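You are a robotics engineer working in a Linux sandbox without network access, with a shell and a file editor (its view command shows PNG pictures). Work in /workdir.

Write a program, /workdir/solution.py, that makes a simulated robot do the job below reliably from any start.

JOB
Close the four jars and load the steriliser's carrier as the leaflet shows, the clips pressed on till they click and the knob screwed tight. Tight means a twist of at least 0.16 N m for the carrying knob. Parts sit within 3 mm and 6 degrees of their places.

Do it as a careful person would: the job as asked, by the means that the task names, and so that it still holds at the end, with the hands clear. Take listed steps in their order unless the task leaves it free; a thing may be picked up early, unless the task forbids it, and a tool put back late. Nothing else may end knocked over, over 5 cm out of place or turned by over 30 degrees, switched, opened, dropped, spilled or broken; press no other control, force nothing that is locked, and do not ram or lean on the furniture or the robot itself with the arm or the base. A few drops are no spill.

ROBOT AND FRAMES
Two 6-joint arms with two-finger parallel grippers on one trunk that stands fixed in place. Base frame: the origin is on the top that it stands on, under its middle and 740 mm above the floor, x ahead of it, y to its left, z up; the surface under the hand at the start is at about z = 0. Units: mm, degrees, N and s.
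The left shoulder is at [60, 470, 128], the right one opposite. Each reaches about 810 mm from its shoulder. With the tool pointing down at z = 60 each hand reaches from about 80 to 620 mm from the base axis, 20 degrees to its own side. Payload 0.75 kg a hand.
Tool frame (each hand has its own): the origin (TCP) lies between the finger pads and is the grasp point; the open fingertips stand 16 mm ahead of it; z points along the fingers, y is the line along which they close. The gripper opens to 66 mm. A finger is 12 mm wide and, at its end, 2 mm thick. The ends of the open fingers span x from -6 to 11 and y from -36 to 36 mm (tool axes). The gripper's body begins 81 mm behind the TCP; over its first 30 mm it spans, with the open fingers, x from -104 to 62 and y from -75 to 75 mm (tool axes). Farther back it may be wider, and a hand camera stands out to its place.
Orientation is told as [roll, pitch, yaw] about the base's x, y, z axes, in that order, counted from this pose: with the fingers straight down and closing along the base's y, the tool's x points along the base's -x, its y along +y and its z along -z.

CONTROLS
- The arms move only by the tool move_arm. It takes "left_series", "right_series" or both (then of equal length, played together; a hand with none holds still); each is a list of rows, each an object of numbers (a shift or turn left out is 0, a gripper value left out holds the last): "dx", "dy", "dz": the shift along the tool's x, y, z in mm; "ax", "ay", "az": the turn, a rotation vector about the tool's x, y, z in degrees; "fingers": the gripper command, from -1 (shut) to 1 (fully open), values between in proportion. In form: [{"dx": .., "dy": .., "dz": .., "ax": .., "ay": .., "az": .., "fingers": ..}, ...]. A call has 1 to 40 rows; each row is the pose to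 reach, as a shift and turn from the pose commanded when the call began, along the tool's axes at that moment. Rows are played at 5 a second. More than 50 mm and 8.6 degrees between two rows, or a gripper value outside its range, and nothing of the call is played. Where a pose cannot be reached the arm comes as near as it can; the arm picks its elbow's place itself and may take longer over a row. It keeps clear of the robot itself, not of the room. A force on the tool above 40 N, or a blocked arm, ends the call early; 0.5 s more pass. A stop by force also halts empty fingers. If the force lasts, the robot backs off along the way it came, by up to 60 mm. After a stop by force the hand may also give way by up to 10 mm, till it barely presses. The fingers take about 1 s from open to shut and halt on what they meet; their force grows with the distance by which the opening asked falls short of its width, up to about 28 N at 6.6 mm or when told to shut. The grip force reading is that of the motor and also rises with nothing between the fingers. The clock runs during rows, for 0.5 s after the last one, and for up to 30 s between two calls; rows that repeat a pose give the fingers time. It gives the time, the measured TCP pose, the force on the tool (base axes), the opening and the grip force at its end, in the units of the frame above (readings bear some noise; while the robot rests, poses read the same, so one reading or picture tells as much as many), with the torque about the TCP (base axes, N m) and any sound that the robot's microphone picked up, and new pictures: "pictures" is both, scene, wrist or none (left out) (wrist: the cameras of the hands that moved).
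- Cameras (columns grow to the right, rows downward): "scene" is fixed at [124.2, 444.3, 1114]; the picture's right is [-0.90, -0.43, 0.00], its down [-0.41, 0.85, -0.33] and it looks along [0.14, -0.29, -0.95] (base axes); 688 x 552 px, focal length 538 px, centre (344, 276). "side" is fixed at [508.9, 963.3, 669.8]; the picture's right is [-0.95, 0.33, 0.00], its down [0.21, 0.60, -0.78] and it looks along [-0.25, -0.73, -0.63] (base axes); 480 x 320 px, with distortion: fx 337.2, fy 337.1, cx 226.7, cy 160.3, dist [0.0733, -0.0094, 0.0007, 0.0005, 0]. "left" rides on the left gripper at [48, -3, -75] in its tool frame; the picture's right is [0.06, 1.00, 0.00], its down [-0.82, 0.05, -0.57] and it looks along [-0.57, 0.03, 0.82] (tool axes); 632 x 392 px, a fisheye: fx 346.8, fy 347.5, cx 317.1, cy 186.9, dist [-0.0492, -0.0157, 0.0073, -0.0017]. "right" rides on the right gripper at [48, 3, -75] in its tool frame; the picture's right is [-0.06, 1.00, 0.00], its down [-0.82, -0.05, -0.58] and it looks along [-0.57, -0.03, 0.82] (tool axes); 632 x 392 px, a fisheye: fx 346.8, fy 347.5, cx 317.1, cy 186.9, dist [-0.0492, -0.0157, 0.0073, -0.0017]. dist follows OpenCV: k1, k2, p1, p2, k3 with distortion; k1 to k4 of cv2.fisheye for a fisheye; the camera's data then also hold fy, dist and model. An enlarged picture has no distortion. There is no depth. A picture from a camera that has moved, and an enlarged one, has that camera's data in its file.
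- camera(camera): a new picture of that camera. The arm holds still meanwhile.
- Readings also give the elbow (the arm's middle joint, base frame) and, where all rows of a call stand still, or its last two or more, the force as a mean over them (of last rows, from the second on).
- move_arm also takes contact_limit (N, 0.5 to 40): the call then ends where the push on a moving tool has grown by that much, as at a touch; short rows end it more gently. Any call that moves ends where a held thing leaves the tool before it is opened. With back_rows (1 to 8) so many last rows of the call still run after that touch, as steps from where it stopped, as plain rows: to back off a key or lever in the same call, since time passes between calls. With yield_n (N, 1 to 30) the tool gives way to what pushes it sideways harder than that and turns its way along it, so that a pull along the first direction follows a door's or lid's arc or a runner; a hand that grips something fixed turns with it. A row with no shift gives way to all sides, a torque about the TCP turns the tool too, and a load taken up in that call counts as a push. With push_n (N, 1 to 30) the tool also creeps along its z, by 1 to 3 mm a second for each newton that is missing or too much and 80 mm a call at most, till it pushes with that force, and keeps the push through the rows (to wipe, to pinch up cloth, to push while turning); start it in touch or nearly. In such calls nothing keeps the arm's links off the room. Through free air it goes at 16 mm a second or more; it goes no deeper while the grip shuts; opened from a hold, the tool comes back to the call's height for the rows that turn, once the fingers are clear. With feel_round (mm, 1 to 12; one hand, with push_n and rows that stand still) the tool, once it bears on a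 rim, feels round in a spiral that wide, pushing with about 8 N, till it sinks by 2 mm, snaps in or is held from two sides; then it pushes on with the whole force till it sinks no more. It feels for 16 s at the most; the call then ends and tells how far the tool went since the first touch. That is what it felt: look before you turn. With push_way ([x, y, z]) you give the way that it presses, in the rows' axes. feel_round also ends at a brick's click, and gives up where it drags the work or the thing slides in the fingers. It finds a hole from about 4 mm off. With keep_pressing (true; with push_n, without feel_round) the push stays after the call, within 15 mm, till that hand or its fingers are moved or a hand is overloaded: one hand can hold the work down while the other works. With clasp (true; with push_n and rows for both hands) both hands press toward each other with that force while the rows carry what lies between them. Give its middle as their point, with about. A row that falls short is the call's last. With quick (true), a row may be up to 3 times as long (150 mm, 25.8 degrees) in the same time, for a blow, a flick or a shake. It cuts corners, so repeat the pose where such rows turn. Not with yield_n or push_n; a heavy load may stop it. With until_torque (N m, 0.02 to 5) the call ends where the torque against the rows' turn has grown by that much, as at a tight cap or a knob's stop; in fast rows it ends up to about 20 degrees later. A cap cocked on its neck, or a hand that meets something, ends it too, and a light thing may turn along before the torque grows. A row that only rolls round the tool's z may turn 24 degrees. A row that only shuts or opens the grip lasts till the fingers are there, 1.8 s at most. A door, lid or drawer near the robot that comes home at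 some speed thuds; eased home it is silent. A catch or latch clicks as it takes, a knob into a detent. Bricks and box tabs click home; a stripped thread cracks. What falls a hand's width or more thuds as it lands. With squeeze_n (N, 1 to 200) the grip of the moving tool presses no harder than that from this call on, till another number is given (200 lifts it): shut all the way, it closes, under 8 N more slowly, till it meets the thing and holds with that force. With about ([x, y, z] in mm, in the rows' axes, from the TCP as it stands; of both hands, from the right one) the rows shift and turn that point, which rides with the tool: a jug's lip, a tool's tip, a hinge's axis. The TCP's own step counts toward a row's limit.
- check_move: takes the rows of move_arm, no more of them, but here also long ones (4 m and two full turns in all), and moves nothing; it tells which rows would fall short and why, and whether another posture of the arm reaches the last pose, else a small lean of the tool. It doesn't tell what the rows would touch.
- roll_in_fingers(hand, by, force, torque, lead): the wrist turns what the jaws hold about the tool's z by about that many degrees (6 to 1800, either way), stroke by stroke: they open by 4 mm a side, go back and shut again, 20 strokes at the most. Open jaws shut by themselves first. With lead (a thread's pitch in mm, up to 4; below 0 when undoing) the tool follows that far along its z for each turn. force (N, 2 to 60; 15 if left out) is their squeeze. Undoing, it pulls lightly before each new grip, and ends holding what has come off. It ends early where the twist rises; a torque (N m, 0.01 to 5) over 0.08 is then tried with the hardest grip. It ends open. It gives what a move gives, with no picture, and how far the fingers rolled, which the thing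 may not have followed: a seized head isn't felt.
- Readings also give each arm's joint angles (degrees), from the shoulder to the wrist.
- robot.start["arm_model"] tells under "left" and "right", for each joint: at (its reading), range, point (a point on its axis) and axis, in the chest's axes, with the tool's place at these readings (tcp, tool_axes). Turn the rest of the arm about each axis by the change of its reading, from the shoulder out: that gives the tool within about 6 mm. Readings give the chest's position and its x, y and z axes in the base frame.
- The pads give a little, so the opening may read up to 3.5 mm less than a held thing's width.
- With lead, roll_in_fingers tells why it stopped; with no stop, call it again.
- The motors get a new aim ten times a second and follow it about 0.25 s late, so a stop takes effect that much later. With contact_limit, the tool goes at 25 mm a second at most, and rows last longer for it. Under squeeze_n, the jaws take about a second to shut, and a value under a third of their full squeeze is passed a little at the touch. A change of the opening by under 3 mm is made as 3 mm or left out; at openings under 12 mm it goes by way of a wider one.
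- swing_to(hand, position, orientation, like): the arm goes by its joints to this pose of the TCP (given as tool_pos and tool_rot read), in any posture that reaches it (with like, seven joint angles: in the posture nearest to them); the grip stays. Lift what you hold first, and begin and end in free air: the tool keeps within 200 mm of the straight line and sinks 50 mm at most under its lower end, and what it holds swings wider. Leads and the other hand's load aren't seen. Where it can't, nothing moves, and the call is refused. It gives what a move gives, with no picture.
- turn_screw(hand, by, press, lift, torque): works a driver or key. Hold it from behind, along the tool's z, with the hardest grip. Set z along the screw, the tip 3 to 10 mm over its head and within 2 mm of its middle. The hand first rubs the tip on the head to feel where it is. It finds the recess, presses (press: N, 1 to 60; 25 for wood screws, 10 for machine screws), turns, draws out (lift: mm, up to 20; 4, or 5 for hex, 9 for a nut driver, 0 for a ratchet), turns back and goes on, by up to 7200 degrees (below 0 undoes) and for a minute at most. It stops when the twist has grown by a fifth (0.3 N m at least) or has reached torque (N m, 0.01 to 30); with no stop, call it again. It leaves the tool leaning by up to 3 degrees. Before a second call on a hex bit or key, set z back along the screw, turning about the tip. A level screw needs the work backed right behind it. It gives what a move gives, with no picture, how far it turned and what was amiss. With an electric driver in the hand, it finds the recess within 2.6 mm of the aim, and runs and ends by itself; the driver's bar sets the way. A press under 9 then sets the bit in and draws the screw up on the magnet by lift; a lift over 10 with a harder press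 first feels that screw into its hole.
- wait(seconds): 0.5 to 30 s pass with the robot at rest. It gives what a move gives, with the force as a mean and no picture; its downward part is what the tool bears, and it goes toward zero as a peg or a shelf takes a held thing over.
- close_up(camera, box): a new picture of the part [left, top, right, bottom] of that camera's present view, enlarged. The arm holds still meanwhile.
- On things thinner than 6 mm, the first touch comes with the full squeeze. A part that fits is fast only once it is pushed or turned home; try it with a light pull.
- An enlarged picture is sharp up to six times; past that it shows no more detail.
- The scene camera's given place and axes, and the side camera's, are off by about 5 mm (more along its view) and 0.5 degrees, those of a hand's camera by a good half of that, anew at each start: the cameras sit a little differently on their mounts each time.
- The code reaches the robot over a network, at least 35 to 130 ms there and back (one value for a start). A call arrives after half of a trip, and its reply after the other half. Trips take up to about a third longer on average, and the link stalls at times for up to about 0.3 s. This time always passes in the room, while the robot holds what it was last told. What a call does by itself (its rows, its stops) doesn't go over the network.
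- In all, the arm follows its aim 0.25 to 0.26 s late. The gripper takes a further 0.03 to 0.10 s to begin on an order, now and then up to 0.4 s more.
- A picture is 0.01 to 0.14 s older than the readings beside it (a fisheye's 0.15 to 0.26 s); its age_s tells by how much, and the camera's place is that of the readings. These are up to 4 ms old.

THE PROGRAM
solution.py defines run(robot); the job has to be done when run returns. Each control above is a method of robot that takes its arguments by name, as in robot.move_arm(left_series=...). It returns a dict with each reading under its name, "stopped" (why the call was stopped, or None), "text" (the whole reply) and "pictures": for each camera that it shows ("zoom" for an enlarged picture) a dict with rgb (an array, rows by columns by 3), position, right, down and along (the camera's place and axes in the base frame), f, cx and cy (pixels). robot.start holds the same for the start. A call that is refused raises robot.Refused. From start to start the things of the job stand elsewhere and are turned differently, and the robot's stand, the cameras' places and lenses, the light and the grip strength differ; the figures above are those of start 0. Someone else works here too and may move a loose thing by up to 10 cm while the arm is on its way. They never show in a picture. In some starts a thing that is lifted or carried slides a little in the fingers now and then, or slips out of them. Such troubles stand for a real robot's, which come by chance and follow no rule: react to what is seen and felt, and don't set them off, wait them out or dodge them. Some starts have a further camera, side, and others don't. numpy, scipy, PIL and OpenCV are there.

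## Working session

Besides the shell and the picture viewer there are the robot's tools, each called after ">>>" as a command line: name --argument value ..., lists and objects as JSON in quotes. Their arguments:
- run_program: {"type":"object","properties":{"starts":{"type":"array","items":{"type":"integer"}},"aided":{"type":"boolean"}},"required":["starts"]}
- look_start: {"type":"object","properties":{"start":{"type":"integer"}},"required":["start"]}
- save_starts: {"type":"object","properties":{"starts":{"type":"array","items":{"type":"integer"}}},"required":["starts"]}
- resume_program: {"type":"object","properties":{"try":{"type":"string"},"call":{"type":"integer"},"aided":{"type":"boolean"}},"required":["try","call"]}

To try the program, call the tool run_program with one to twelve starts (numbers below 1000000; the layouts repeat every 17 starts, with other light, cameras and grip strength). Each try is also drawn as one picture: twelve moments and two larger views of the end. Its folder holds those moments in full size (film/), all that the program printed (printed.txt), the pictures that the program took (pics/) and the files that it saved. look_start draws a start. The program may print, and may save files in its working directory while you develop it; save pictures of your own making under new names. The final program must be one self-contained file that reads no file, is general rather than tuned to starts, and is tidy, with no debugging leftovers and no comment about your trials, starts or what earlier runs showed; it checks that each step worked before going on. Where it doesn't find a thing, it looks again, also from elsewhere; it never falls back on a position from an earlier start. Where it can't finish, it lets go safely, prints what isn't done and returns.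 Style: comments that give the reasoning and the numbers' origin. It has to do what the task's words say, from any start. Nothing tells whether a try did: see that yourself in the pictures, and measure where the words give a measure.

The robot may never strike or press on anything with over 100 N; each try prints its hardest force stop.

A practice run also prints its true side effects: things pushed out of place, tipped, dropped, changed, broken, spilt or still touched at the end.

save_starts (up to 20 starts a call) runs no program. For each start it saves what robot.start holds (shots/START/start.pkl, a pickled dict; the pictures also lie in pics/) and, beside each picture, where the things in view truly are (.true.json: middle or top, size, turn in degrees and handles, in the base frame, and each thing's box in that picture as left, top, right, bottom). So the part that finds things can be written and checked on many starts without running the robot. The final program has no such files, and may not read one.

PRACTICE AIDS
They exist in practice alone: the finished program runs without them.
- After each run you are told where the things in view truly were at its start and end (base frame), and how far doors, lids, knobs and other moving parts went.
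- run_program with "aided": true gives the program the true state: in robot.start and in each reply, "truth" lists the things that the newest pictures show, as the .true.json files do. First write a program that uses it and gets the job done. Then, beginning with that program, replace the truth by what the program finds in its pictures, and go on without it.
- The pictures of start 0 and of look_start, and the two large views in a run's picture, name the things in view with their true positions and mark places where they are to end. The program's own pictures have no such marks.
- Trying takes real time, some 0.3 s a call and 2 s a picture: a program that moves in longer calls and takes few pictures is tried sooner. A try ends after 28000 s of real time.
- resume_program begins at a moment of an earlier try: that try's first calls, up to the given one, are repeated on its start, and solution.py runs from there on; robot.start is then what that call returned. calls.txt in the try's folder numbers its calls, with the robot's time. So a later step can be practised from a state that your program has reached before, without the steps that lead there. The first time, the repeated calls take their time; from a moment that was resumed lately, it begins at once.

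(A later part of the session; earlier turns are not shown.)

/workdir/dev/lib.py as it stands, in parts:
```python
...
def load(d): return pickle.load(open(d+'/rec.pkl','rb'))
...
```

```bash
cd /workdir && ls runs/046_start283 | grep -v "^v\|snap" ; ls dev; for s in 283 284 285 288 289 290 291 292 293; do echo "== $s"; grep -E "TROUBLE|REFUSED|real time" runs/046_start$s/out.txt | cut -c1-170; done
```

```text
calls.txt
film
film.png
out.txt
pics
printed.txt
rec.pkl
solution.py
calls.py
cover.py
cur.py
d1.py
d2.py
d3.py
d4.py
det.pkl
dims.py
e1.py
e10.py
e11.py
e12.py
e13.py
e14.py
e15.py
e16.py
e17.py
e18.py
e2.py
e3.py
e4.py
e5.py
e6.py
e7.py
e8.py
e9.py
hem.py
k1.py
k2.py
l1.py
lib.py
m1.py
p1.py
p2.py
p3.py
p4.py
p5.py
q1.py
q2.py
q3.py
q4.py
q5.py
q6.py
r24.py
reach.py
rec.py
scores.py
shp.py
slips.py
sub.py
t1.py
t10.py
t2.py
t3.py
t4.py
t5.py
t6.py
t7.py
t8.py
t9.py
texts.py
track.py
v1.py
v2.py
v3.py
v4.py
v5.py
v6.py
v7.py
v8.py
v9.py
x_wall.py
xbase.py
xedge.py
== 283
[54] TROUBLE the left camera's views of the carrier do not agree ['  File "solution.py", line 1603, in set_up', '    ~~~~~~~~~~~~~~~~~~~~~~~~~~~~~~~~~~~~~~~^^^^^^^^^^^^^^
[275] TROUBLE the left arm was stopped: stopped in row 4 (left hand): the held thing left the tool; the commanded pose is now the measured one ['  File "solution.py", lin
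[277] TROUBLE the damson jar is not where it was ['  File "solution.py", line 2728, in recover', '    ~~~~~~~~~~~~~~~~~^^', '    raise Lost(load.thing)']
[440] TROUBLE the right arm was stopped: stopped in row 12 (right hand): the held thing left the tool; the commanded pose is now the measured one ['  File "solution.py", 
[442] TROUBLE the seal is not where it was ['  File "solution.py", line 2728, in recover', '    ~~~~~~~~~~~~~~~~~^^', '    raise Lost(load.thing)']
[908] TROUBLE the clip sits askew ['  File "solution.py", line 2544, in mount', '    ~~~~~~~~~~~~~~~^^^^^^^^^^^^^^^^^^^^^^^^', '    raise Trouble("the clip sits askew")']
[1224] real time 2599 cpu 183 peak 485
== 284
[52] TROUBLE the left camera's views of the carrier do not agree ['  File "solution.py", line 1603, in set_up', '    ~~~~~~~~~~~~~~~~~~~~~~~~~~~~~~~~~~~~~~~^^^^^^^^^^^^^^
[255] TROUBLE the bean jar does not go in ['    ~~~~~~~~~~^^^^^^^^^^^^^', '    tool = self.put_in(seat)', '    raise Trouble(f"the {seat.kind.name} does not go in")']
[1229] real time 2723 cpu 182 peak 504
== 285
[421] TROUBLE the seal is not where it was ['  File "solution.py", line 2463, in fetch', '    ~~~~~~~~~^^^^^^^^^^^^^^^^^^^^^^^^', '    raise Lost(thing)']
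[1031] TROUBLE the knob does not go in ['    ~~~~~~~~~~^^^^^^^^^^^^^', '    tool = self.put_in(seat)', '    raise Trouble(f"the {seat.kind.name} does not go in")']
[1216] real time 2671 cpu 176 peak 386
== 288
[165] TROUBLE the damson jar is not where it was ['  File "solution.py", line 2174, in look_at', '           ~~~~~~~~~~~~^^^^^^^^^^^^^^^^^^^^^^^^^^^^^', '    raise Lost(t
[801] TROUBLE the right arm was stopped: a row was out of reach ['  File "solution.py", line 1452, in go_by_joints', '    ~~~~~~^^^^^^^^^^^^^^^^^^^^^^^^^^^^^^^^^^^^^^^^^^
[898] TROUBLE the right arm was stopped: a row was out of reach ['  File "solution.py", line 1452, in go_by_joints', '    ~~~~~~^^^^^^^^^^^^^^^^^^^^^^^^^^^^^^^^^^^^^^^^^^
[901] TROUBLE the right arm was stopped: a row was out of reach ['  File "solution.py", line 1452, in go_by_joints', '    ~~~~~~^^^^^^^^^^^^^^^^^^^^^^^^^^^^^^^^^^^^^^^^^^
[907] TROUBLE the right arm was stopped: a row was out of reach ['  File "solution.py", line 1452, in go_by_joints', '    ~~~~~~^^^^^^^^^^^^^^^^^^^^^^^^^^^^^^^^^^^^^^^^^^
[1176] real time 2638 cpu 172 peak 383
== 289
[639] REFUSED swing_to it found no way there; nothing moved
[640] TROUBLE the left hand has met something ['  File "solution.py", line 534, in settle', '    ~~~~~~~~~~~~~~~^^^^^^^^^^^^^^^^^^^^^^^^^^^^^', '    raise Trouble(f"the {
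[1212] real time 2635 cpu 172 peak 386
== 290
[168] TROUBLE the mirabelle jar is not where it was ['  File "solution.py", line 2174, in look_at', '           ~~~~~~~~~~~~^^^^^^^^^^^^^^^^^^^^^^^^^^^^^', '    raise Los
[219] TROUBLE the left hand has met something ['  File "solution.py", line 534, in settle', '    ~~~~~~~~~~~~~~~^^^^^^^^^^^^^^^^^^^^^^^^^^^^^', '    raise Trouble(f"the {
[227] TROUBLE the damson jar is not where it was ['  File "solution.py", line 2174, in look_at', '           ~~~~~~~~~~~~^^^^^^^^^^^^^^^^^^^^^^^^^^^^^', '    raise Lost(t
[1133] real time 2576 cpu 174 peak 381
== 291
[719] TROUBLE the clip lies otherwise than was planned for ['  File "solution.py", line 2463, in fetch', '    ~~~~~~~~~^^^^^^^^^^^^^^^^^^^^^^^^', '    raise Trouble(f"the
[755] TROUBLE the clip sits askew ['  File "solution.py", line 2544, in mount', '    ~~~~~~~~~~~~~~~^^^^^^^^^^^^^^^^^^^^^^^^', '    raise Trouble("the clip sits askew")']
[1113] real time 2573 cpu 154 peak 375
== 292
[106] TROUBLE the left arm was stopped: stopped in row 6 (left hand): the held thing left the tool; the commanded pose is now the measured one ['  File "solution.py", lin
[108] TROUBLE the damson jar is not where it was ['  File "solution.py", line 2728, in recover', '    ~~~~~~~~~~~~~~~~~^^', '    raise Lost(load.thing)']
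[872] TROUBLE the clip is not where it was ['  File "solution.py", line 2174, in look_at', '           ~~~~~~~~~~~~^^^^^^^^^^^^^^^^^^^^^^^^^^^^^', '    raise Lost(thing)'
[1159] real time 2669 cpu 176 peak 386
== 293
[135] TROUBLE the left arm was stopped: stopped in row 4 (left hand): the held thing left the tool; the commanded pose is now the measured one ['  File "solution.py", lin
[137] TROUBLE the cherry jar is not where it was ['  File "solution.py", line 2728, in recover', '    ~~~~~~~~~~~~~~~~~^^', '    raise Lost(load.thing)']
[355] TROUBLE the right arm was stopped: stopped in row 17 (right hand): the held thing left the tool; the commanded pose is now the measured one ['  File "solution.py", 
[357] TROUBLE the seal is not where it was ['  File "solution.py", line 2728, in recover', '    ~~~~~~~~~~~~~~~~~^^', '    raise Lost(load.thing)']
[432] TROUBLE the seal hangs askew ['  File "solution.py", line 2219, in raise_load', '    ~~~~~~~~~~^^^^^^^^^^', '    raise Trouble(f"the {self.thing.kind.name} hangs as
[433] TROUBLE the seal is not where it was ['  File "solution.py", line 2728, in recover', '    ~~~~~~~~~~~~~~~~~^^', '    raise Lost(load.thing)']
[459] TROUBLE the seal hangs askew ['  File "solution.py", line 2219, in raise_load', '    ~~~~~~~~~~^^^^^^^^^^', '    raise Trouble(f"the {self.thing.kind.name} hangs as
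[1228] real time 2647 cpu 178 peak 385
```

```bash
cd /workdir && cat src/c_arm.py
```

```text
# ---------------------------------------------------------------------------------------------
# Arms
# ---------------------------------------------------------------------------------------------

# Link lengths and joint ranges as robot.start["arm_model"] gives them. Joints are counted here so
# that both arms share one chain; MIRROR turns them into the left arm's readings.
SHOULDERS = {"left": shift(60, 470, 128), "right": shift(60, -470, 128)}
MIRROR = {"left": np.array([-1, 1, 1, -1, 1, -1]), "right": np.ones(6)}
ELBOW_OFFSET, UPPER_ARM, FOREARM, HAND_LENGTH = 59.55, 300.0, 300.0, 200.0
ELBOW_CRANK = np.degrees(np.arctan2(ELBOW_OFFSET, UPPER_ARM))      # the elbow's reading with the arm straight
FINGERS_DOWN = turn("y", 180)       # the tool pose that reads as roll = pitch = yaw = 0
FULL_OPENING = 66.0

# The joints are kept some degrees inside their ranges, which leaves room for the lead of the aim.
# The elbow is also kept from stretching out and the wrist from straightening, where a small move
# of the tool takes a large one of the joints.
JOINT_LOW = np.array([-165, -95, 26, -160, 14, -166])
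JOINT_HIGH = np.array([165, 64, 168, 160, 120, 166])

STIFFNESS = np.array([1.5, 4.6, 4.2, 1.5, 3.0, 1.5])    # N m per degree, from pressing on the table

# Rough link masses (kg). They only give the shape of the gravity load; its effect is learnt.
UPPER_ARM_MASS, FOREARM_MASS, HAND_MASS = 0.8, 0.95, 1.1
MOST_LOAD = 12.0    # N m of these; with 0.8 more the shoulder's motor no longer raises a jar


def chain(joints):
    """The poses of the upper arm, forearm and tool, seen from the shoulder."""
    q = np.moveaxis(np.asarray(joints, float), -1, 0)
    upper = turn("z", q[0]) @ turn("y", q[1])
    fore = upper @ shift(ELBOW_OFFSET, 0, UPPER_ARM) @ turn("y", q[2] - 90)
    wrist = fore @ shift(FOREARM) @ turn("x", q[3]) @ turn("y", q[4]) @ turn("x", q[5])
    return upper, fore, wrist @ shift(HAND_LENGTH) @ turn("y", 90)


def solve_chain(tool):
    """The joints, elbow up and wrist bent down, for tool poses seen from the shoulder.

    Out of reach the elbow comes out straight, which JOINT_LOW rules out.
    """
    wrist = tool[..., :3, 3] - HAND_LENGTH * tool[..., :3, 2]
    upper = np.hypot(ELBOW_OFFSET, UPPER_ARM)
    bend = np.arccos(np.clip((length(wrist) ** 2 - upper ** 2 - FOREARM ** 2) / (2 * upper * FOREARM), -1, 1))
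    rise = (np.arctan2(length(wrist[..., :2]), wrist[..., 2])
            - np.arctan2(FOREARM * np.sin(bend), upper + FOREARM * np.cos(bend)))
    waist, shoulder, elbow = bearing(wrist), np.degrees(rise) - ELBOW_CRANK, np.degrees(bend) + ELBOW_CRANK
    rest = turn("y", 90 - shoulder - elbow) @ turn("z", -waist) @ tool @ turn("y", -90)
    hand = np.degrees([np.arctan2(rest[..., 1, 0], -rest[..., 2, 0]),
                       np.arccos(np.clip(rest[..., 0, 0], -1, 1)),
                       np.arctan2(rest[..., 0, 1], rest[..., 0, 2])])
    return np.stack([waist, shoulder, elbow, *hand], -1)


def gravity_load(joints):
    """The torque (N m) that the arm's own weight puts on each joint."""
    upper, fore, tool = chain(joints)
    elbow, wrist = fore[..., :3, 3], tool[..., :3, 3] - HAND_LENGTH * tool[..., :3, 2]
    hand = wrist + 0.42 * HAND_LENGTH * tool[..., :3, 2]
    forearm = 0.4 * elbow + 0.6 * wrist
    on_wrist = HAND_MASS * (hand - wrist)
    on_elbow = HAND_MASS * (hand - elbow) + FOREARM_MASS * (forearm - elbow)
    on_shoulder = HAND_MASS * hand + FOREARM_MASS * forearm + UPPER_ARM_MASS * 0.7 * elbow
    pitch_axis = (fore @ turn("x", np.asarray(joints)[..., 3]))[..., :3, 1]
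    levers = [(on_shoulder, upper[..., :3, 1]), (on_elbow, upper[..., :3, 1]),
              (on_wrist, fore[..., :3, 0]), (on_wrist, pitch_axis)]
    loads = [np.sum(np.cross(lever, [0, 0, -9.81e-3]) * axis, -1) for lever, axis in levers]
    return np.stack([0 * loads[0], *loads, 0 * loads[0]], -1)


def jacobian(joints):
    """The tool's shift and turn (rows) for one degree of each joint (columns)."""
    return gap(chain(joints + 0.01 * np.eye(6))[2], chain(joints)[2]).T / 0.01


def resample(path, pace, gentle=False):
    """A path of joints in even steps of the tool, with short ones at its ends if gentle."""
    tools = chain(path)[2]
    steps = gap(tools[1:], tools[:-1])
    # A row may be 50 mm or 8.6 degrees long, so a degree counts for 5.8 mm. The drag of a nearly
    # straight elbow reads as a large force on the tool, so there its degrees count for much more.
    bend = np.radians(np.clip((path[1:, 2] + path[:-1, 2]) / 2 - ELBOW_CRANK, 12, 90))
    # A shoulder that is close to its limit rises only slowly.
    strain = np.clip(gravity_load(path[1:])[:, 1] - MOST_LOAD + 2.5, 0, 3.5)
    sizes = [length(steps[:, :3]), 5.8 * length(steps[:, 3:]), 2.5 * np.abs(np.diff(path[:, 2])) / np.sin(bend) ** 2,
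             -13 * strain * np.diff(path[:, 1])]
    way = np.cumsum([0, *np.max(sizes, 0) + 1e-6])
    ends = [0.2, 0.55] if gentle and way[-1] > 3 * pace else []
    marks = np.cumsum([0, *ends, *np.ones(int(way[-1] / pace - 2 * sum(ends)) + 1), *ends[::-1]])
    return np.transpose([np.interp(marks / marks[-1], way / way[-1], joint) for joint in path.T])


class Lead:
    """How far each joint's aim must lie beyond the place where the joint is to come to rest.

    A soft joint hangs under its load and stops short by its friction, which grows with the load
    and depends on the side that it comes from. A Kalman filter learns these three parts, and a
    fourth that holds only nearby, from every free move.
    """

    # Rows that are repeated scatter by this much at the tool (mm and degrees).
    SCATTER = np.array([0.8, 0.8, 1.4, 0.2, 0.2, 0.15])

    def __init__(self):
        # First guesses, from stepping each joint to and fro.
        self.weights = grid([0], [0.15] * 6, [0], [0])
        self.weights[1:3] = [-0.1, 0.3, 0.04, 0], [-0.09, 0.15, 0.04, 0]
        self.weights[3:5, 0] = -0.45, -0.25
        self.doubt = np.diag(np.tile([0.08, 0.12, 0.04, 0.1], 6) ** 2)

    @staticmethod
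    def terms(joints, sides):
        load = gravity_load(joints)
        return np.stack([load, sides, sides * np.abs(load), np.ones_like(load)], -1)

    def expect(self, joints, sides):
        return np.sum(self.terms(joints, sides) * self.weights, -1)

    def learn(self, joints, sides, lead, travel, scatter=1.0):
        drift = min(0.01 + 0.003 * travel, 0.08)
        self.doubt += np.diag(np.tile([0, drift / 5, 0, drift], 6) ** 2)
        moved = sides != 0
        terms = (np.eye(6)[:, :, None] * self.terms(joints, sides)).reshape(6, 24)[moved]
        scatter = (np.linalg.pinv(jacobian(joints)) * self.SCATTER * scatter)[moved]
        noise = scatter @ scatter.T + 0.03 ** 2 * np.eye(len(scatter))
        gain = self.doubt @ terms.T @ np.linalg.inv(terms @ self.doubt @ terms.T + noise)
        self.weights += (gain @ (lead[moved] - terms @ self.weights.ravel())).reshape(6, 4)
        self.doubt -= gain @ terms @ self.doubt


class Arm:
    """One arm with its hand camera. Joints are always those that the motors read."""

    # The readings' error, found by calibration: an offset and a flex under load (degrees per N m)
    # for each joint, then shift and turn of the shoulder and of the camera on the hand.
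    OFFSET, FLEX, BASE, MOUNT = slice(0, 6), slice(6, 12), slice(12, 18), slice(18, 24)
    # What this make of arm has in common, and how far one arm may differ from that.
    USUAL = np.array([0, -0.1, 0.25, 0, 0, 0, 0, 0, -0.06, -0.08, -0.02, 0, *[0] * 12])
    SPREAD = np.array([1, 0.6, 0.6, 3, 3, 3, 0.01, 0.03, 0.07, 0.07, 0.07, 0.01,
                       10, 10, 2, 0.3, 0.3, 0.3, 3, 3, 3, 0.35, 0.35, 0.35])

    def __init__(self, robot, side):
        self.robot, self.side = robot, side
        self.lens = View(robot.start["pictures"][side])
        self.mount = inverse(self.read_pose(robot.start)) @ self.lens.pose
        self.errors = self.USUAL.copy()
        self.lead = Lead()
        self.aim = None         # the commanded joints; None while they are not known
        self.goal = None        # the joints at which it was last to settle
        self.sides = None       # and the sense in which each of them came there
        self.heard = ""         # the sounds during its moves
        self.take(robot.start)

    # ----- where the arm is

    def read_pose(self, reply):
        pose = shift(*reply[self.side + "_tool_pos"])
        pose[:3, :3] = Rotation.from_euler("xyz", reply[self.side + "_tool_rot"], degrees=True).as_matrix()
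        return pose @ FINGERS_DOWN

    def read_joints(self, pose):
        return solve_chain(inverse(SHOULDERS[self.side]) @ pose)

    def take(self, reply):
        self.reply = reply
        self.joints = self.read_joints(self.read_pose(reply))
        self.opening = reply[self.side + "_grip_width"]
        self.heard += reply.get("heard") or ""
        # A row that falls short is not told as a stop, but it ends the call all the same.
        self.stopped = "a row was out of reach" if "out of reach" in reply.get("text", "") else reply.get("stopped")

    def links(self, joints, errors=None):
        """The true poses of the upper arm, forearm and tool for these joint readings."""
        errors = self.errors if errors is None else errors
        true = joints + errors[..., self.OFFSET] + errors[..., self.FLEX] * gravity_load(joints)
        base = SHOULDERS[self.side] @ to_pose(errors[..., self.BASE])
        return [base @ link for link in chain(true)]

    def tool(self, joints=None):
        return self.links(self.joints if joints is None else joints)[2]

    def camera(self, joints, errors=None):
        errors = self.errors if errors is None else errors
        return self.links(joints, errors)[2] @ nudge(self.mount, errors[..., self.MOUNT])

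    def solve(self, tool):
        """The joint readings at which the tool truly has this pose."""
        base = SHOULDERS[self.side] @ to_pose(self.errors[self.BASE])
        joints = solve_chain(inverse(base) @ tool) - self.errors[self.OFFSET]
        return joints - self.errors[self.FLEX] * gravity_load(joints)

    @staticmethod
    def allows(joints):
        return np.all((joints >= JOINT_LOW) & (joints <= JOINT_HIGH), -1)

    def without_fingers(self, view, opening):
        levels = [16, -20, -58]
        spans = np.transpose([*finger_outline(opening, levels), levels])
        corners = np.vstack([grid(span[:2], span[2:4], span[4:]) for span in spans])
        view = view.at(self.camera(self.joints))
        for side in (1, -1):
            view.hide(apply(self.tool(), corners * [1, side, 1]), 0.02 * view.focal[0])
        return view

    def picture(self, points=None, margin=25):
        """An enlarged picture of these points, or else the whole view, with the fingers masked."""
        self.take(self.robot.wait(seconds=0.5))     # the picture is up to 0.26 s old
        if points is None:
            shot = self.robot.camera(camera=self.side)["pictures"][self.side]
        else:
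            box = self.lens.at(self.camera(self.joints)).box_round(points, margin, 1.0)
            shot = self.robot.close_up(camera=self.side, box=box)["pictures"]["zoom"]
        return self.without_fingers(View(shot), self.opening)

    # ----- moving

    def swing(self, aim):
        """Set the joints' aims outright. Rows meet their pose only to about 1 mm; this repeats to 0.3."""
        pose = SHOULDERS[self.side] @ chain(aim)[2]
        angles = Rotation.from_matrix((pose @ FINGERS_DOWN)[:3, :3]).as_euler("xyz", degrees=True)
        like = np.insert(aim * MIRROR[self.side], 2, 0.0)
        try:
            self.take(self.robot.swing_to(hand=self.side, position=pose[:3, 3].tolist(),
                                          orientation=angles.tolist(), like=like.tolist()))
        except self.robot.Refused:
            if self.aim is None:
                raise Trouble(f"the {self.side} arm cannot take up its aim") from None
            self.send(resample(np.array([self.aim, aim]), 6)[1:])
        self.aim = None if self.stopped else aim
        return self.stopped

    def anchor(self):
        """Make the commanded pose known: rows are relative to it, and a stop changes it."""
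        aim = self.joints + self.lead.expect(self.joints, np.zeros(6))
        self.swing(aim)
        self.aim = aim

    def send(self, aims, fingers=None, **options):
        """Play one row for each aim. Tells why the robot stopped early, if it did."""
        tools = chain(np.vstack([self.aim, aims]))[2]
        rows = [dict(zip(("dx", "dy", "dz", "ax", "ay", "az"), row.tolist()))
                for row in to_six(inverse(tools[0]) @ tools[1:])]
        if fingers is not None:
            rows = [dict(row, fingers=fingers) for row in rows]
        try:
            self.take(self.robot.move_arm(**{self.side + "_series": rows}, **options))
        except self.robot.Refused as refusal:
            self.aim = None
            raise Trouble(f"a move of the {self.side} arm was refused: {refusal}") from None
        self.aim = None if self.stopped else aims[-1]
        return self.stopped

    def follow(self, path, pace=40.0, learn=True, **options):
        """Run along a path of joints, at about pace mm a row, with each joint's lead added."""
        if self.aim is None:
            self.anchor()
        path = resample(np.vstack([self.joints, path]), pace, gentle=True)
        sides = np.zeros_like(path)
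        for i in range(1, len(path)):
            # A joint that has next to no way left is not worth turning back.
            needed = np.abs(path[i - 1:] - path[i - 1]).max(0) > 0.05
            sides[i] = np.where(needed, np.sign(path[i] - path[i - 1]), sides[i - 1])
        aims = np.vstack([self.aim, (path + self.lead.expect(path, sides))[1:]])
        # Where a joint turns back its lead jumps, which can make a row too long.
        aims = np.vstack([resample(aims[i:i + 2], 47)[1:] for i in range(len(aims) - 1)] + [aims[-1]])
        # Calls are short enough for their turn to stay under half a circle.
        for part in np.array_split(aims, (len(aims) - 1) // 22 + 1):
            if self.send(part, **options):
                return self.stopped
        if learn:
            # Only a joint that has come a fair way from one side shows its friction.
            sides = sides[-1] * (np.abs(path[-4:] - path[-1]).max(0) > 0.25)
            self.learn(sides, np.abs(path[-1] - path[0]).sum())
        return None

    def learn(self, sides, travel, scatter=1.0):
        """Learn from the lead that a move has left. Beyond 3.5 degrees it is no friction, but an obstacle."""
        lead = self.aim - self.joints
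        if np.abs(lead - self.lead.expect(self.joints, sides)).max() > 1.5: log('SURPRISE',lead-self.lead.expect(self.joints, sides),self.joints)  # DEV
        if np.abs(lead - self.lead.expect(self.joints, sides)).max() > 3.5:
            self.anchor()
            raise Trouble(f"the {self.side} arm is held up")
        self.lead.learn(self.joints, sides, lead, travel, scatter)

    def go(self, path, pace=40.0):
        """Follow a path through free air."""
        stopped = self.follow(path, pace)
        if stopped:
            raise Trouble(f"the {self.side} arm was stopped: {stopped}")

    def line(self, tool):
        """The joints along the straight line from the tool's present pose to this one."""
        start = self.tool()
        return self.solve(nudge(start, np.linspace(0, 1, 9)[1:, None] * gap(tool, start)))

    def settle(self, tool, point, away, within, tries=6):
        """Bring a point that rides with the tool to its place, coming from the direction away.

        Tiny corrections are lost in the joints' friction, so each try backs every joint off by
        about half a degree and comes in afresh, with the lead learnt from the try before.
        """
        self.goal = self.solve(tool)
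        back = self.solve(nudge(tool, [*(7 * away), 0, 0, 0])) - self.goal
        back[[0, 3]] = 0.4, -0.6    # waist and forearm roll, in the senses that cancel at the tool
        back = np.copysign(np.maximum(np.abs(back), 0.4), back)
        for done in range(tries):
            for joints in (self.goal + back, self.goal):
                way = joints - self.joints
                self.sides = np.sign(way)
                self.swing(joints + self.lead.expect(joints, self.sides))
                self.check_free(self.tool(joints), point, 9)
                self.learn(self.sides * (np.abs(way) > 0.2), np.abs(way).sum(), 0.4)
            log('  settle',self.miss(tool, point))  # DEV
            if length(self.miss(tool, point) / within) < 1 + 0.12 * done:
                break

    def check_free(self, tool, point, lag):
        if self.stopped or length(self.miss(tool, point)) > lag:
            raise Trouble(f"the {self.side} hand has met something")

    def advance(self, tool, catch_up=False):
        """Go on from where the arm has settled. In free air it may also catch up what it lags."""
        start, self.goal = self.joints if catch_up else self.goal, self.solve(tool)
        before = self.lead.expect(start, self.sides)
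        self.sides = np.where(np.abs(self.goal - start) > 0.15, np.sign(self.goal - start), self.sides)
        return self.swing(self.aim + self.goal - start + self.lead.expect(self.goal, self.sides) - before)

    def bear_down(self, force):
        """Add this much (N) to the downward push. Only aiming lower would push outward as well."""
        torques = -force * jacobian(self.joints)[2] * np.degrees(1e-3)
        return self.swing(self.aim + torques / STIFFNESS)

    def roll(self, by, pace, **options):
        """Turn the last joint alone, by pace degrees a row."""
        angles = np.linspace(0, by, int(abs(by) / pace) + 2)[1:]
        return self.send(self.aim + angles[:, None] * np.eye(6)[5], **options)

    def miss(self, tool, point):
        """How far a point that rides with the tool is from where this pose would have it."""
        return (apply(self.tool(), [point]) - apply(tool, [point]))[0]

    def set_fingers(self, opening, squeeze=200):
        if self.aim is None:
            self.anchor()
        self.send(np.tile(self.aim, (3, 1)), float(2 * opening / FULL_OPENING - 1), squeeze_n=squeeze)
```

```bash
cd /workdir && cat dev/calls.py; python3 - <<'E'
import pickle,numpy as np
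np.set_printoptions(suppress=True,precision=1,linewidth=200)
st,calls,_=pickle.load(open('runs/046_start288/rec.pkl','rb'))
for i in list(range(797,804))+list(range(894,912)):
    n,k,r=calls[i]
    if isinstance(r,dict):
        print(i+1,n,{a:(len(b) if a.endswith('series') else b) for a,b in k.items() if a!='box'},np.array(r['right_tool_pos']),np.array(r['right_joint angles']),r['stopped'])
        if r['stopped']: print('    ',r['text'][:400])
    else: print(i+1,n,r)
E
```

```text
exec(open('dev/lib.py').read())
st,calls,S=load('runs/'+sys.argv[1]);side=sys.argv[2];name=sys.argv[3]
for i in range(int(sys.argv[4])-1,int(sys.argv[5])):
    n,k,r=calls[i]
    if not isinstance(r,dict) or side+'_tool_pos' not in r: print(i+1,n,r if not isinstance(r,dict) else '');continue
    rows=k.get(side+'_series')
    j=[t for t in r.get('truth') or [] if name in t['name']]
    print(i+1,n,len(rows) if rows else '',r[side+'_tool_pos'],r[side+'_tool_rot'],np.array(r[side+'_joint angles'])[[0,1,3,4,5,6]],r[side+'_wrist_force'],r[side+'_grip_width'],r['stopped'] and r['stopped'][:18],r.get('heard') or '',j and j[0]['centre'])
    if rows and len(sys.argv)>6: print('     ',np.array([[x[a] for a in ('dx','dy','dz','ax','ay','az')] for x in rows])[:int(sys.argv[6])].round(1).tolist())
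798 move_arm {'right_series': 16} [ -36.  -286.2   53.9] [ 155.8   -4.4    0.   146.3  -43.8   67.9 -128.6] None
799 wait {'seconds': 0.5} [ -35.9 -286.3   53.8] [ 155.8   -4.4    0.   146.3  -43.8   67.8 -128.6] NoneTraceback (most recent call last):
  File "<stdin>", line 7, in <module>
KeyError: 'right_tool_pos'
```

```bash
cd /workdir && python3 dev/calls.py 046_start288 right xx 797 804;  python3 dev/calls.py 046_start288 right xx 894 912; python3 - <<'E'
import pickle,numpy as np
st,calls,_=pickle.load(open('runs/046_start288/rec.pkl','rb'))
for i in (800,897,900,906):
    print(calls[i][2]['text'][:420].replace('\n',' | '))
E
grep -E "^\[(79[0-9]|80[0-9]|89[0-9]|90[0-9]|91[0-9])\]" runs/046_start288/out.txt | grep -v "settle" | cut -c1-220; cat src/d_room.py
```

```text
797 move_arm 16 [85.1, -258.5, 115.1] [24.7, 25.7, -142.4] [111.  -13.2 134.3 -30.3  79.9 -89.8] [-0.2, 1.3, 3.7] 39.7 None  []
798 move_arm 16 [-36.0, -286.2, 53.9] [44.8, -0.9, -47.9] [ 155.8   -4.4  146.3  -43.8   67.9 -128.6] [-1.1, 0.5, 3.1] 39.7 None  []
799 wait  [-35.9, -286.3, 53.8] [44.9, -0.9, -47.9] [ 155.8   -4.4  146.3  -43.8   67.8 -128.6] [-1.1, 0.0, 3.0] 39.7 None  []
800 close_up 
801 move_arm 22 [-34.7, -287.2, 53.5] [44.4, 5.7, -54.7] [ 155.8   -4.6  146.6  -43.7   67.7 -119.1] [-3.1, 1.7, -1.4] 39.7 None  []
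802 swing_to  [-34.2, -287.3, 53.3] [44.4, 5.5, -54.6] [ 155.8   -4.6  146.7  -43.7   67.6 -119.3] [-1.4, -0.5, -2.9] 39.7 None  []
803 move_arm 3 [-34.3, -287.4, 53.3] [44.3, 5.5, -54.6] [ 155.7   -4.6  146.7  -43.6   67.6 -119.4] [1.8, -0.5, -2.2] 26.7 None  []
804 move_arm 16 [134.7, -182.0, 147.2] [12.1, 3.3, -129.7] [  83.4   -7.1  114.7  -12.3   76.6 -143.2] [-0.3, -5.9, -0.6] 26.7 None  []
894 move_arm 16 [94.2, -263.5, 106.6] [25.4, 24.5, -142.4] [108.7 -13.2 136.1 -30.3  78.1 -91.3] [-0.3, 0.5, 5.2] 39.7 None  []
895 move_arm 16 [-32.5, -286.1, 50.5] [44.3, -1.9, -48.8] [ 154.5   -3.8  146.3  -43.3   67.3 -129.4] [-0.5, 0.0, 4.4] 39.7 None  []
896 wait  [-32.4, -286.2, 50.4] [44.3, -1.9, -48.8] [ 154.6   -3.8  146.3  -43.3   67.3 -129.4] [-1.0, -0.6, 3.3] 39.7 None  []
897 close_up 
898 move_arm 22 [-33.6, -288.1, 50.1] [44.0, 4.4, -54.8] [ 155.1   -4.   146.6  -43.1   67.1 -120.3] [-4.6, 1.7, -2.4] 39.7 None  []
899 swing_to  [-33.2, -288.4, 50.0] [43.9, 4.4, -54.8] [ 155.2   -4.1  146.7  -43.1   67.1 -120.3] [1.9, 0.2, 0.0] 39.7 None  []
900 move_arm 3 [-33.3, -288.4, 50.0] [43.9, 4.4, -54.8] [ 155.2   -4.1  146.6  -43.1   67.1 -120.3] [1.5, -0.6, 0.2] 39.7 None  []
901 move_arm 15 [-33.4, -288.3, 50.1] [43.9, 4.5, -54.8] [ 155.2   -4.1  146.6  -43.1   67.1 -120.2] [-2.7, 1.5, -1.1] 39.7 None  []
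902 swing_to  [-33.6, -288.3, 50.1] [43.9, 4.5, -54.8] [ 155.2   -4.2  146.6  -43.1   67.1 -120.2] [-0.6, 0.1, -1.5] 39.7 None  []
903 move_arm 3 [-33.6, -288.3, 50.1] [43.8, 4.5, -54.8] [ 155.2   -4.2  146.6  -43.1   67.  -120.3] [-1.0, 0.7, -0.9] 39.7 None  []
904 move_arm 3 [-35.2, -286.0, 54.2] [43.9, -0.7, -48.3] [ 154.9   -5.1  146.4  -43.4   67.3 -129.4] [-1.6, 0.5, -6.3] 39.7 None  []
905 wait  [-35.3, -285.9, 54.3] [43.9, -0.7, -48.3] [ 154.9   -5.2  146.4  -43.4   67.3 -129.4] [-1.1, 0.3, -6.7] 39.7 None  []
906 close_up 
907 move_arm 22 [-35.6, -288.8, 53.4] [43.3, 6.6, -55.8] [ 155.6   -5.2  146.7  -43.1   67.2 -118.5] [-5.3, 2.4, -3.5] 39.7 None  []
908 swing_to  [-35.4, -289.0, 53.3] [43.3, 6.6, -55.8] [ 155.6   -5.3  146.7  -43.    67.2 -118.5] [2.8, -1.1, -0.1] 39.7 None  []
909 move_arm 3 [-35.5, -289.0, 53.4] [43.3, 6.5, -55.7] [ 155.6   -5.3  146.7  -43.    67.2 -118.5] [-1.2, 0.6, -0.8] 26.7 None  []
910 move_arm 14 [2.3, -307.1, 91.4] [13.2, 24.9, -145.3] [134.5 -17.9 141.1 -22.1  76.4 -68.3] [-0.5, 0.6, -5.4] 26.7 None  []
911 move_arm 13 [25.9, -318.5, 60.6] [1.1, 14.1, 142.8] [111.  -19.8 145.7  -7.   66.9 -28.2] [-0.9, 0.7, 4.5] 26.7 None  []
912 wait  [26.0, -318.6, 60.4] [1.1, 14.2, 142.8] [111.  -19.7 145.8  -7.   66.9 -28.2] [-0.5, -0.6, 4.0] 26.7 None  []
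t: 1255.5 | left_tool_pos: [60.0, 638.7, 278.2] | left_tool_rot: [0.2, -1.0, 90.0] | left_wrist_force: [0.5, -0.5, -0.2] | left_wrist_torque: [-0.03, 0.0, -0.02] | left_grip_width: 0.0 | left_finger_force: 24.9 | left_joint angles: [-89.7, -35.5, 0.0, 111.8, -0.2, 102.8, 0.2] | left_elbow: [59.0, 344.1, 406.8] | right_tool_pos: [-34.7, -287.2, 53.5] | right_tool_rot: [44.4, 5.7, -54.7] | right_wrist_force: [-3.1, 1.7, -1.4] | right_wrist_to
t: 1429.4 | left_tool_pos: [60.7, 638.8, 272.1] | left_tool_rot: [-0.2, 0.4, 89.6] | left_wrist_force: [0.8, -1.3, 0.1] | left_wrist_torque: [-0.06, 0.01, -0.03] | left_grip_width: 0.0 | left_finger_force: 26.0 | left_joint angles: [-90.1, -34.9, 0.0, 112.6, 0.2, 102.7, -0.5] | left_elbow: [60.0, 347.0, 408.0] | right_tool_pos: [-33.6, -288.1, 50.1] | right_tool_rot: [44.0, 4.4, -54.8] | right_wrist_force: [-4.6, 1.7, -2.4] | right_wrist_to
t: 1435.4 | left_tool_pos: [60.7, 639.0, 272.2] | left_tool_rot: [-0.2, 0.4, 89.6] | left_wrist_force: [0.2, -0.5, 0.2] | left_wrist_torque: [-0.07, -0.01, -0.03] | left_grip_width: 0.0 | left_finger_force: 25.0 | left_joint angles: [-90.1, -34.9, 0.0, 112.6, 0.2, 102.7, -0.5] | left_elbow: [60.0, 347.0, 408.0] | right_tool_pos: [-33.4, -288.3, 50.1] | right_tool_rot: [43.9, 4.5, -54.8] | right_wrist_force: [-2.7, 1.5, -1.1] | right_wrist_t
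t: 1444.4 | left_tool_pos: [60.6, 639.1, 272.3] | left_tool_rot: [-0.2, 0.4, 89.6] | left_wrist_force: [-0.3, -0.2, 0.2] | left_wrist_torque: [-0.01, 0.0, 0.03] | left_grip_width: 0.0 | left_finger_force: 26.1 | left_joint angles: [-90.1, -34.9, 0.0, 112.6, 0.2, 102.7, -0.5] | left_elbow: [60.0, 347.0, 408.0] | right_tool_pos: [-35.6, -288.8, 53.4] | right_tool_rot: [43.3, 6.6, -55.8] | right_wrist_force: [-5.3, 2.4, -3.5] | right_wrist_tor
[790] PLACED clip [-0.  0.  0.] 0.0 0.0 t 1223.5
[790]    truth spring clip [551.0, -239.0, 7.0] 67.0 90 [0.0, 14.0]
[790] plan [('right', 4, 45, [301.0, 66.0])] 3.16
[800] measure clip moved [ 2.49 -0.03 -1.53 -1.05 -0.25 -0.54] score 0.65 seen 1.00
[801] TROUBLE the right arm was stopped: a row was out of reach ['  File "solution.py", line 1452, in go_by_joints', '    ~~~~~~^^^^^^^^^^^^^^^^^^^^^^^^^^^^^^^^^^^^^^^^^^^^', '    raise Trouble(f"the {self.side} arm was 
[801] plan [('right', 18, 15, [116.0, 160.0]), ('left', 4, 45, [328.0, -24.0])] 3.8
[807] measure clip moved [-0.46 -0.02 -0.12 -0.07 -0.22  0.47] score 0.71 seen 1.00
[897] measure clip moved [-1.76 -0.13  1.44  0.34  0.65  0.05] score 0.61 seen 1.00
[898] TROUBLE the right arm was stopped: a row was out of reach ['  File "solution.py", line 1452, in go_by_joints', '    ~~~~~~^^^^^^^^^^^^^^^^^^^^^^^^^^^^^^^^^^^^^^^^^^^^', '    raise Trouble(f"the {self.side} arm was 
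[898] plan [('right', 6, 60, [301.0, 66.0])] 3.36
[901] TROUBLE the right arm was stopped: a row was out of reach ['  File "solution.py", line 1452, in go_by_joints', '    ~~~~~~^^^^^^^^^^^^^^^^^^^^^^^^^^^^^^^^^^^^^^^^^^^^', '    raise Trouble(f"the {self.side} arm was 
[901] plan [('right', 4, 45, [301.0, 66.0])] 3.51
[906] measure clip moved [-2.16  0.09  1.73  0.36  0.72  0.2 ] score 0.62 seen 1.00
[907] TROUBLE the right arm was stopped: a row was out of reach ['  File "solution.py", line 1452, in go_by_joints', '    ~~~~~~^^^^^^^^^^^^^^^^^^^^^^^^^^^^^^^^^^^^^^^^^^^^', '    raise Trouble(f"the {self.side} arm was 
[907] plan [('right', 25, 15, [155.0, 123.0]), ('left', 4, 45, [301.0, 66.0])] 3.74
[913] measure clip moved [ 1.67  0.46 -1.84  1.74 -2.2   0.4 ] score 0.83 seen 0.93
[918] measure clip moved [ 0.28  0.14  0.14  0.39 -0.1   0.4 ] score 0.79 seen 0.88
[919]   in 8 [ 0.55 -0.04  0.56]
# ---------------------------------------------------------------------------------------------
# Keeping clear of things
# ---------------------------------------------------------------------------------------------

def block(x, y, top, radius=0.0, half=(0.0, 0.0), yaw=0.0, wall=np.inf):
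    """An obstacle that stands on the table: a rectangle widened by a radius, up to a height.

    With a wall of finite thickness it is hollow.
    """
    return np.array([x, y, yaw, *half, radius, wall, top], float)


# The trunk's pole and foot and the arms' feet, measured in the scene pictures, and the space behind
# the pole, which the robot keeps its arms out of.
ROBOT_BLOCKS = [block(0, 0, 1200, 25), block(0, 0, 60, 55), block(-130, 0, 1200, 40, (50, 80))] + [
    part for y in (470, -470) for part in (block(60, y, 25, 105), block(60, y, 180, 80))]


def finger_outline(opening, levels):
    """For each level (tool z) the finger's span in x and its inner and outer y.

    Measured in close-ups that one hand took of the other: the fingers are wedges whose inner
    faces part by 4 degrees toward the hand.
    """
    half = opening / 2
    return (np.interp(levels, [-58, -40, 16], [-26, -18.7, -1.7]),
            np.interp(levels, [-58, -20, 16], [29, 16, 8.2]),
            half + np.interp(levels, [-80, 16], [7, 0]),
            half + np.interp(levels, [-60, -20, 16], [28, 15.2, 1.85]))


def hand_balls(opening):
    """Balls (x, y, z, radius) in the tool frame that cover the hand, margin included.

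    The margin grows from the fingertips, which the hand camera guides, to the hand's body.
    """
    levels = np.array([16, 9, 0, -10, -22, -34, -46, -58, -70])
    balls = [grid(np.linspace(left, right, 3 if z > -5 else 5), [-outer, -inner, inner, outer], z,
                  np.interp(z, [-58, 16], [3.5, 0.8]))
             for z, left, right, inner, outer in zip(levels, *finger_outline(opening, levels))]
    balls += [grid([-18, 0, 18], np.linspace(-66, 66, 9), [-92], [15]),        # the fingers' rail
              grid([34, 50], [0], [-85], [17]),                                # the camera
              grid([-101, -88, -72], [-11, 11], [-110, -132], [18]),           # the box opposite it
              grid([0], [0], [-135, -165, -200], [48])]                        # motor and wrist
    return np.vstack(balls)


def behind_tips(balls):
    return balls[balls[:, 2] <= 0]


def carried(pose, balls):
    """Balls taken along by a pose, or by each pose of a stack."""
    centres = apply(pose, balls[:, :3])
    return np.concatenate([centres, np.broadcast_to(balls[:, 3:], centres.shape[:-1] + (1,))], -1)


def beside(x, y, obstacle):
    """How far these places are from a block, seen from above; below 0 inside it."""
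    middle_x, middle_y, yaw, half_x, half_y, rounding, wall, _ = obstacle
    cos, sin = np.cos(np.radians(yaw)), np.sin(np.radians(yaw))
    u = np.abs(cos * (x - middle_x) + sin * (y - middle_y)) - half_x
    v = np.abs(cos * (y - middle_y) - sin * (x - middle_x)) - half_y
    outside = np.hypot(np.maximum(u, 0), np.maximum(v, 0)) + np.minimum(np.maximum(u, v), 0) - rounding
    return np.maximum(outside, -outside - wall)


def clearance(balls, blocks, enough=40.0):
    """The least gap between each set of balls and the blocks or the table, up to enough."""
    x, y, z, radius = np.moveaxis(balls, -1, 0)
    gaps = np.minimum(z - radius, enough)
    for obstacle in blocks:
        middle_x, middle_y, _, half_x, half_y, rounding, _, top = obstacle
        span = np.hypot(half_x, half_y) + rounding + enough + radius.max(initial=0)
        if x.size and x.min() - span < middle_x < x.max() + span and y.min() - span < middle_y < y.max() + span:
            near = (z - radius < top + enough) & (np.abs(x - middle_x) < span) & (np.abs(y - middle_y) < span)
            aside, above = beside(x[near], y[near], obstacle), z[near] - top
            outside = np.hypot(np.maximum(aside, 0), np.maximum(above, 0))
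            gaps[near] = np.minimum(gaps[near], outside + np.minimum(np.maximum(aside, above), 0) - radius[near])
    return gaps.min(-1)


def arm_clearance(arm, joints, balls, blocks, enough=40.0):
    """The clearance of the forearm, and of balls that ride with the tool, at each posture."""
    _, fore, tool = arm.links(joints)
    forearm = grid(np.linspace(0, 270, 10), [0], [0], [38])
    return clearance(np.concatenate([carried(tool, balls), carried(fore, forearm)], -2), blocks, enough)


def travel(joints):
    """The length of a joint move, in steps of 2 degrees of the arm or 6 of the wrist."""
    return np.max(np.abs(joints) / [2, 2, 2, 6, 6, 6], -1)


def between(*postures):
    return np.vstack([np.linspace(a, b, int(travel(b - a)) + 2)[1:] for a, b in zip(postures, postures[1:])])


def lowest(tool, balls):
    return np.min(apply(tool, balls[:, :3])[..., 2] - balls[:, 3], -1)


def ways_out(arm, joints, balls):
    """The posture itself, and others that are lifted to various heights, drawn in and swung aside."""
    height, reach, aside = grid([110, 175, 225, 280], [600, 380], [0, -8, 8]).T
    tool = arm.tool(joints)
    rise = np.maximum(height - lowest(tool, balls), 0)
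    wrist = tool[:3, 3] - HAND_LENGTH * tool[:3, 2] - SHOULDERS[arm.side][:3, 3]
    room = np.minimum(reach, np.sqrt(np.maximum(595 ** 2 - (wrist[2] + rise) ** 2, 1)))     # 595: the elbow's limit
    pull = wrist[:2, None] * (np.minimum(1, room / length(wrist[:2])) - 1)
    lifted = arm.solve(shift(*pull, rise) @ tool)
    lifted[np.abs(lifted - joints)[:, [3, 5]].max(1) > 60, 3:] = joints[3:]     # rather than flip the wrist
    lifted[:, 0] += aside
    # A stretched arm cannot rise without drawing in, unless it lets the hand tip up with it.
    tipped = joints - grid([0], [7, 14, 24], [0, -8], [0], [0], [0])
    return np.vstack([joints, np.clip([*lifted, *tipped], JOINT_LOW, JOINT_HIGH)])


def route(arm, goal, balls, blocks):
    """A path to the goal posture: straight if that is free, else up, across and down."""
    ends = np.array([arm.joints, goal])
    tips, floors, gaps = arm.tool(ends)[:, :3, 3], lowest(arm.tool(ends), balls), arm_clearance(arm, ends, balls, blocks)

    def risk(path):
        # On the way the arm trails its path by a centimetre or two, so it needs 28 mm, and it stays
        # above a jar's height in case one has been moved. Near the ends it only has to gain room.
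        tools = arm.tool(path)
        far = length(tools[..., None, :3, 3] - tips)
        need = np.minimum(28, np.min(gaps + 0.15 * far, -1) - 1)
        short = (need - arm_clearance(arm, path, balls, blocks)) / np.maximum(need, 2)
        low = np.minimum(95, np.min(floors + 0.6 * far, -1) - 25) - lowest(tools, balls)
        return np.where(short.max(-1) < 0.7, 60 * short.max(-1).clip(0) + low.max(-1).clip(0), np.inf)

    if risk(between(*ends)) == 0:
        return between(*ends)
    outs, ins = (ways_out(arm, end, balls) for end in ends)
    out_costs, in_costs = (travel(ways - end) + risk(np.linspace(end, ways, 16, axis=1))
                           for end, ways in zip(ends, (outs, ins)))
    bounds = out_costs[:, None] + travel(outs[:, None] - ins) + in_costs
    best, least = None, np.inf
    for i, j in zip(*np.unravel_index(np.argsort(bounds, None), bounds.shape)):
        if bounds[i, j] >= least:
            break
        cost = bounds[i, j] + risk(between(outs[i], ins[j]))
        if cost < least:
            best, least = between(ends[0], outs[i], ins[j], goal), cost
    if best is None:
        raise Trouble(f"no free way for the {arm.side} arm")
    return best
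```

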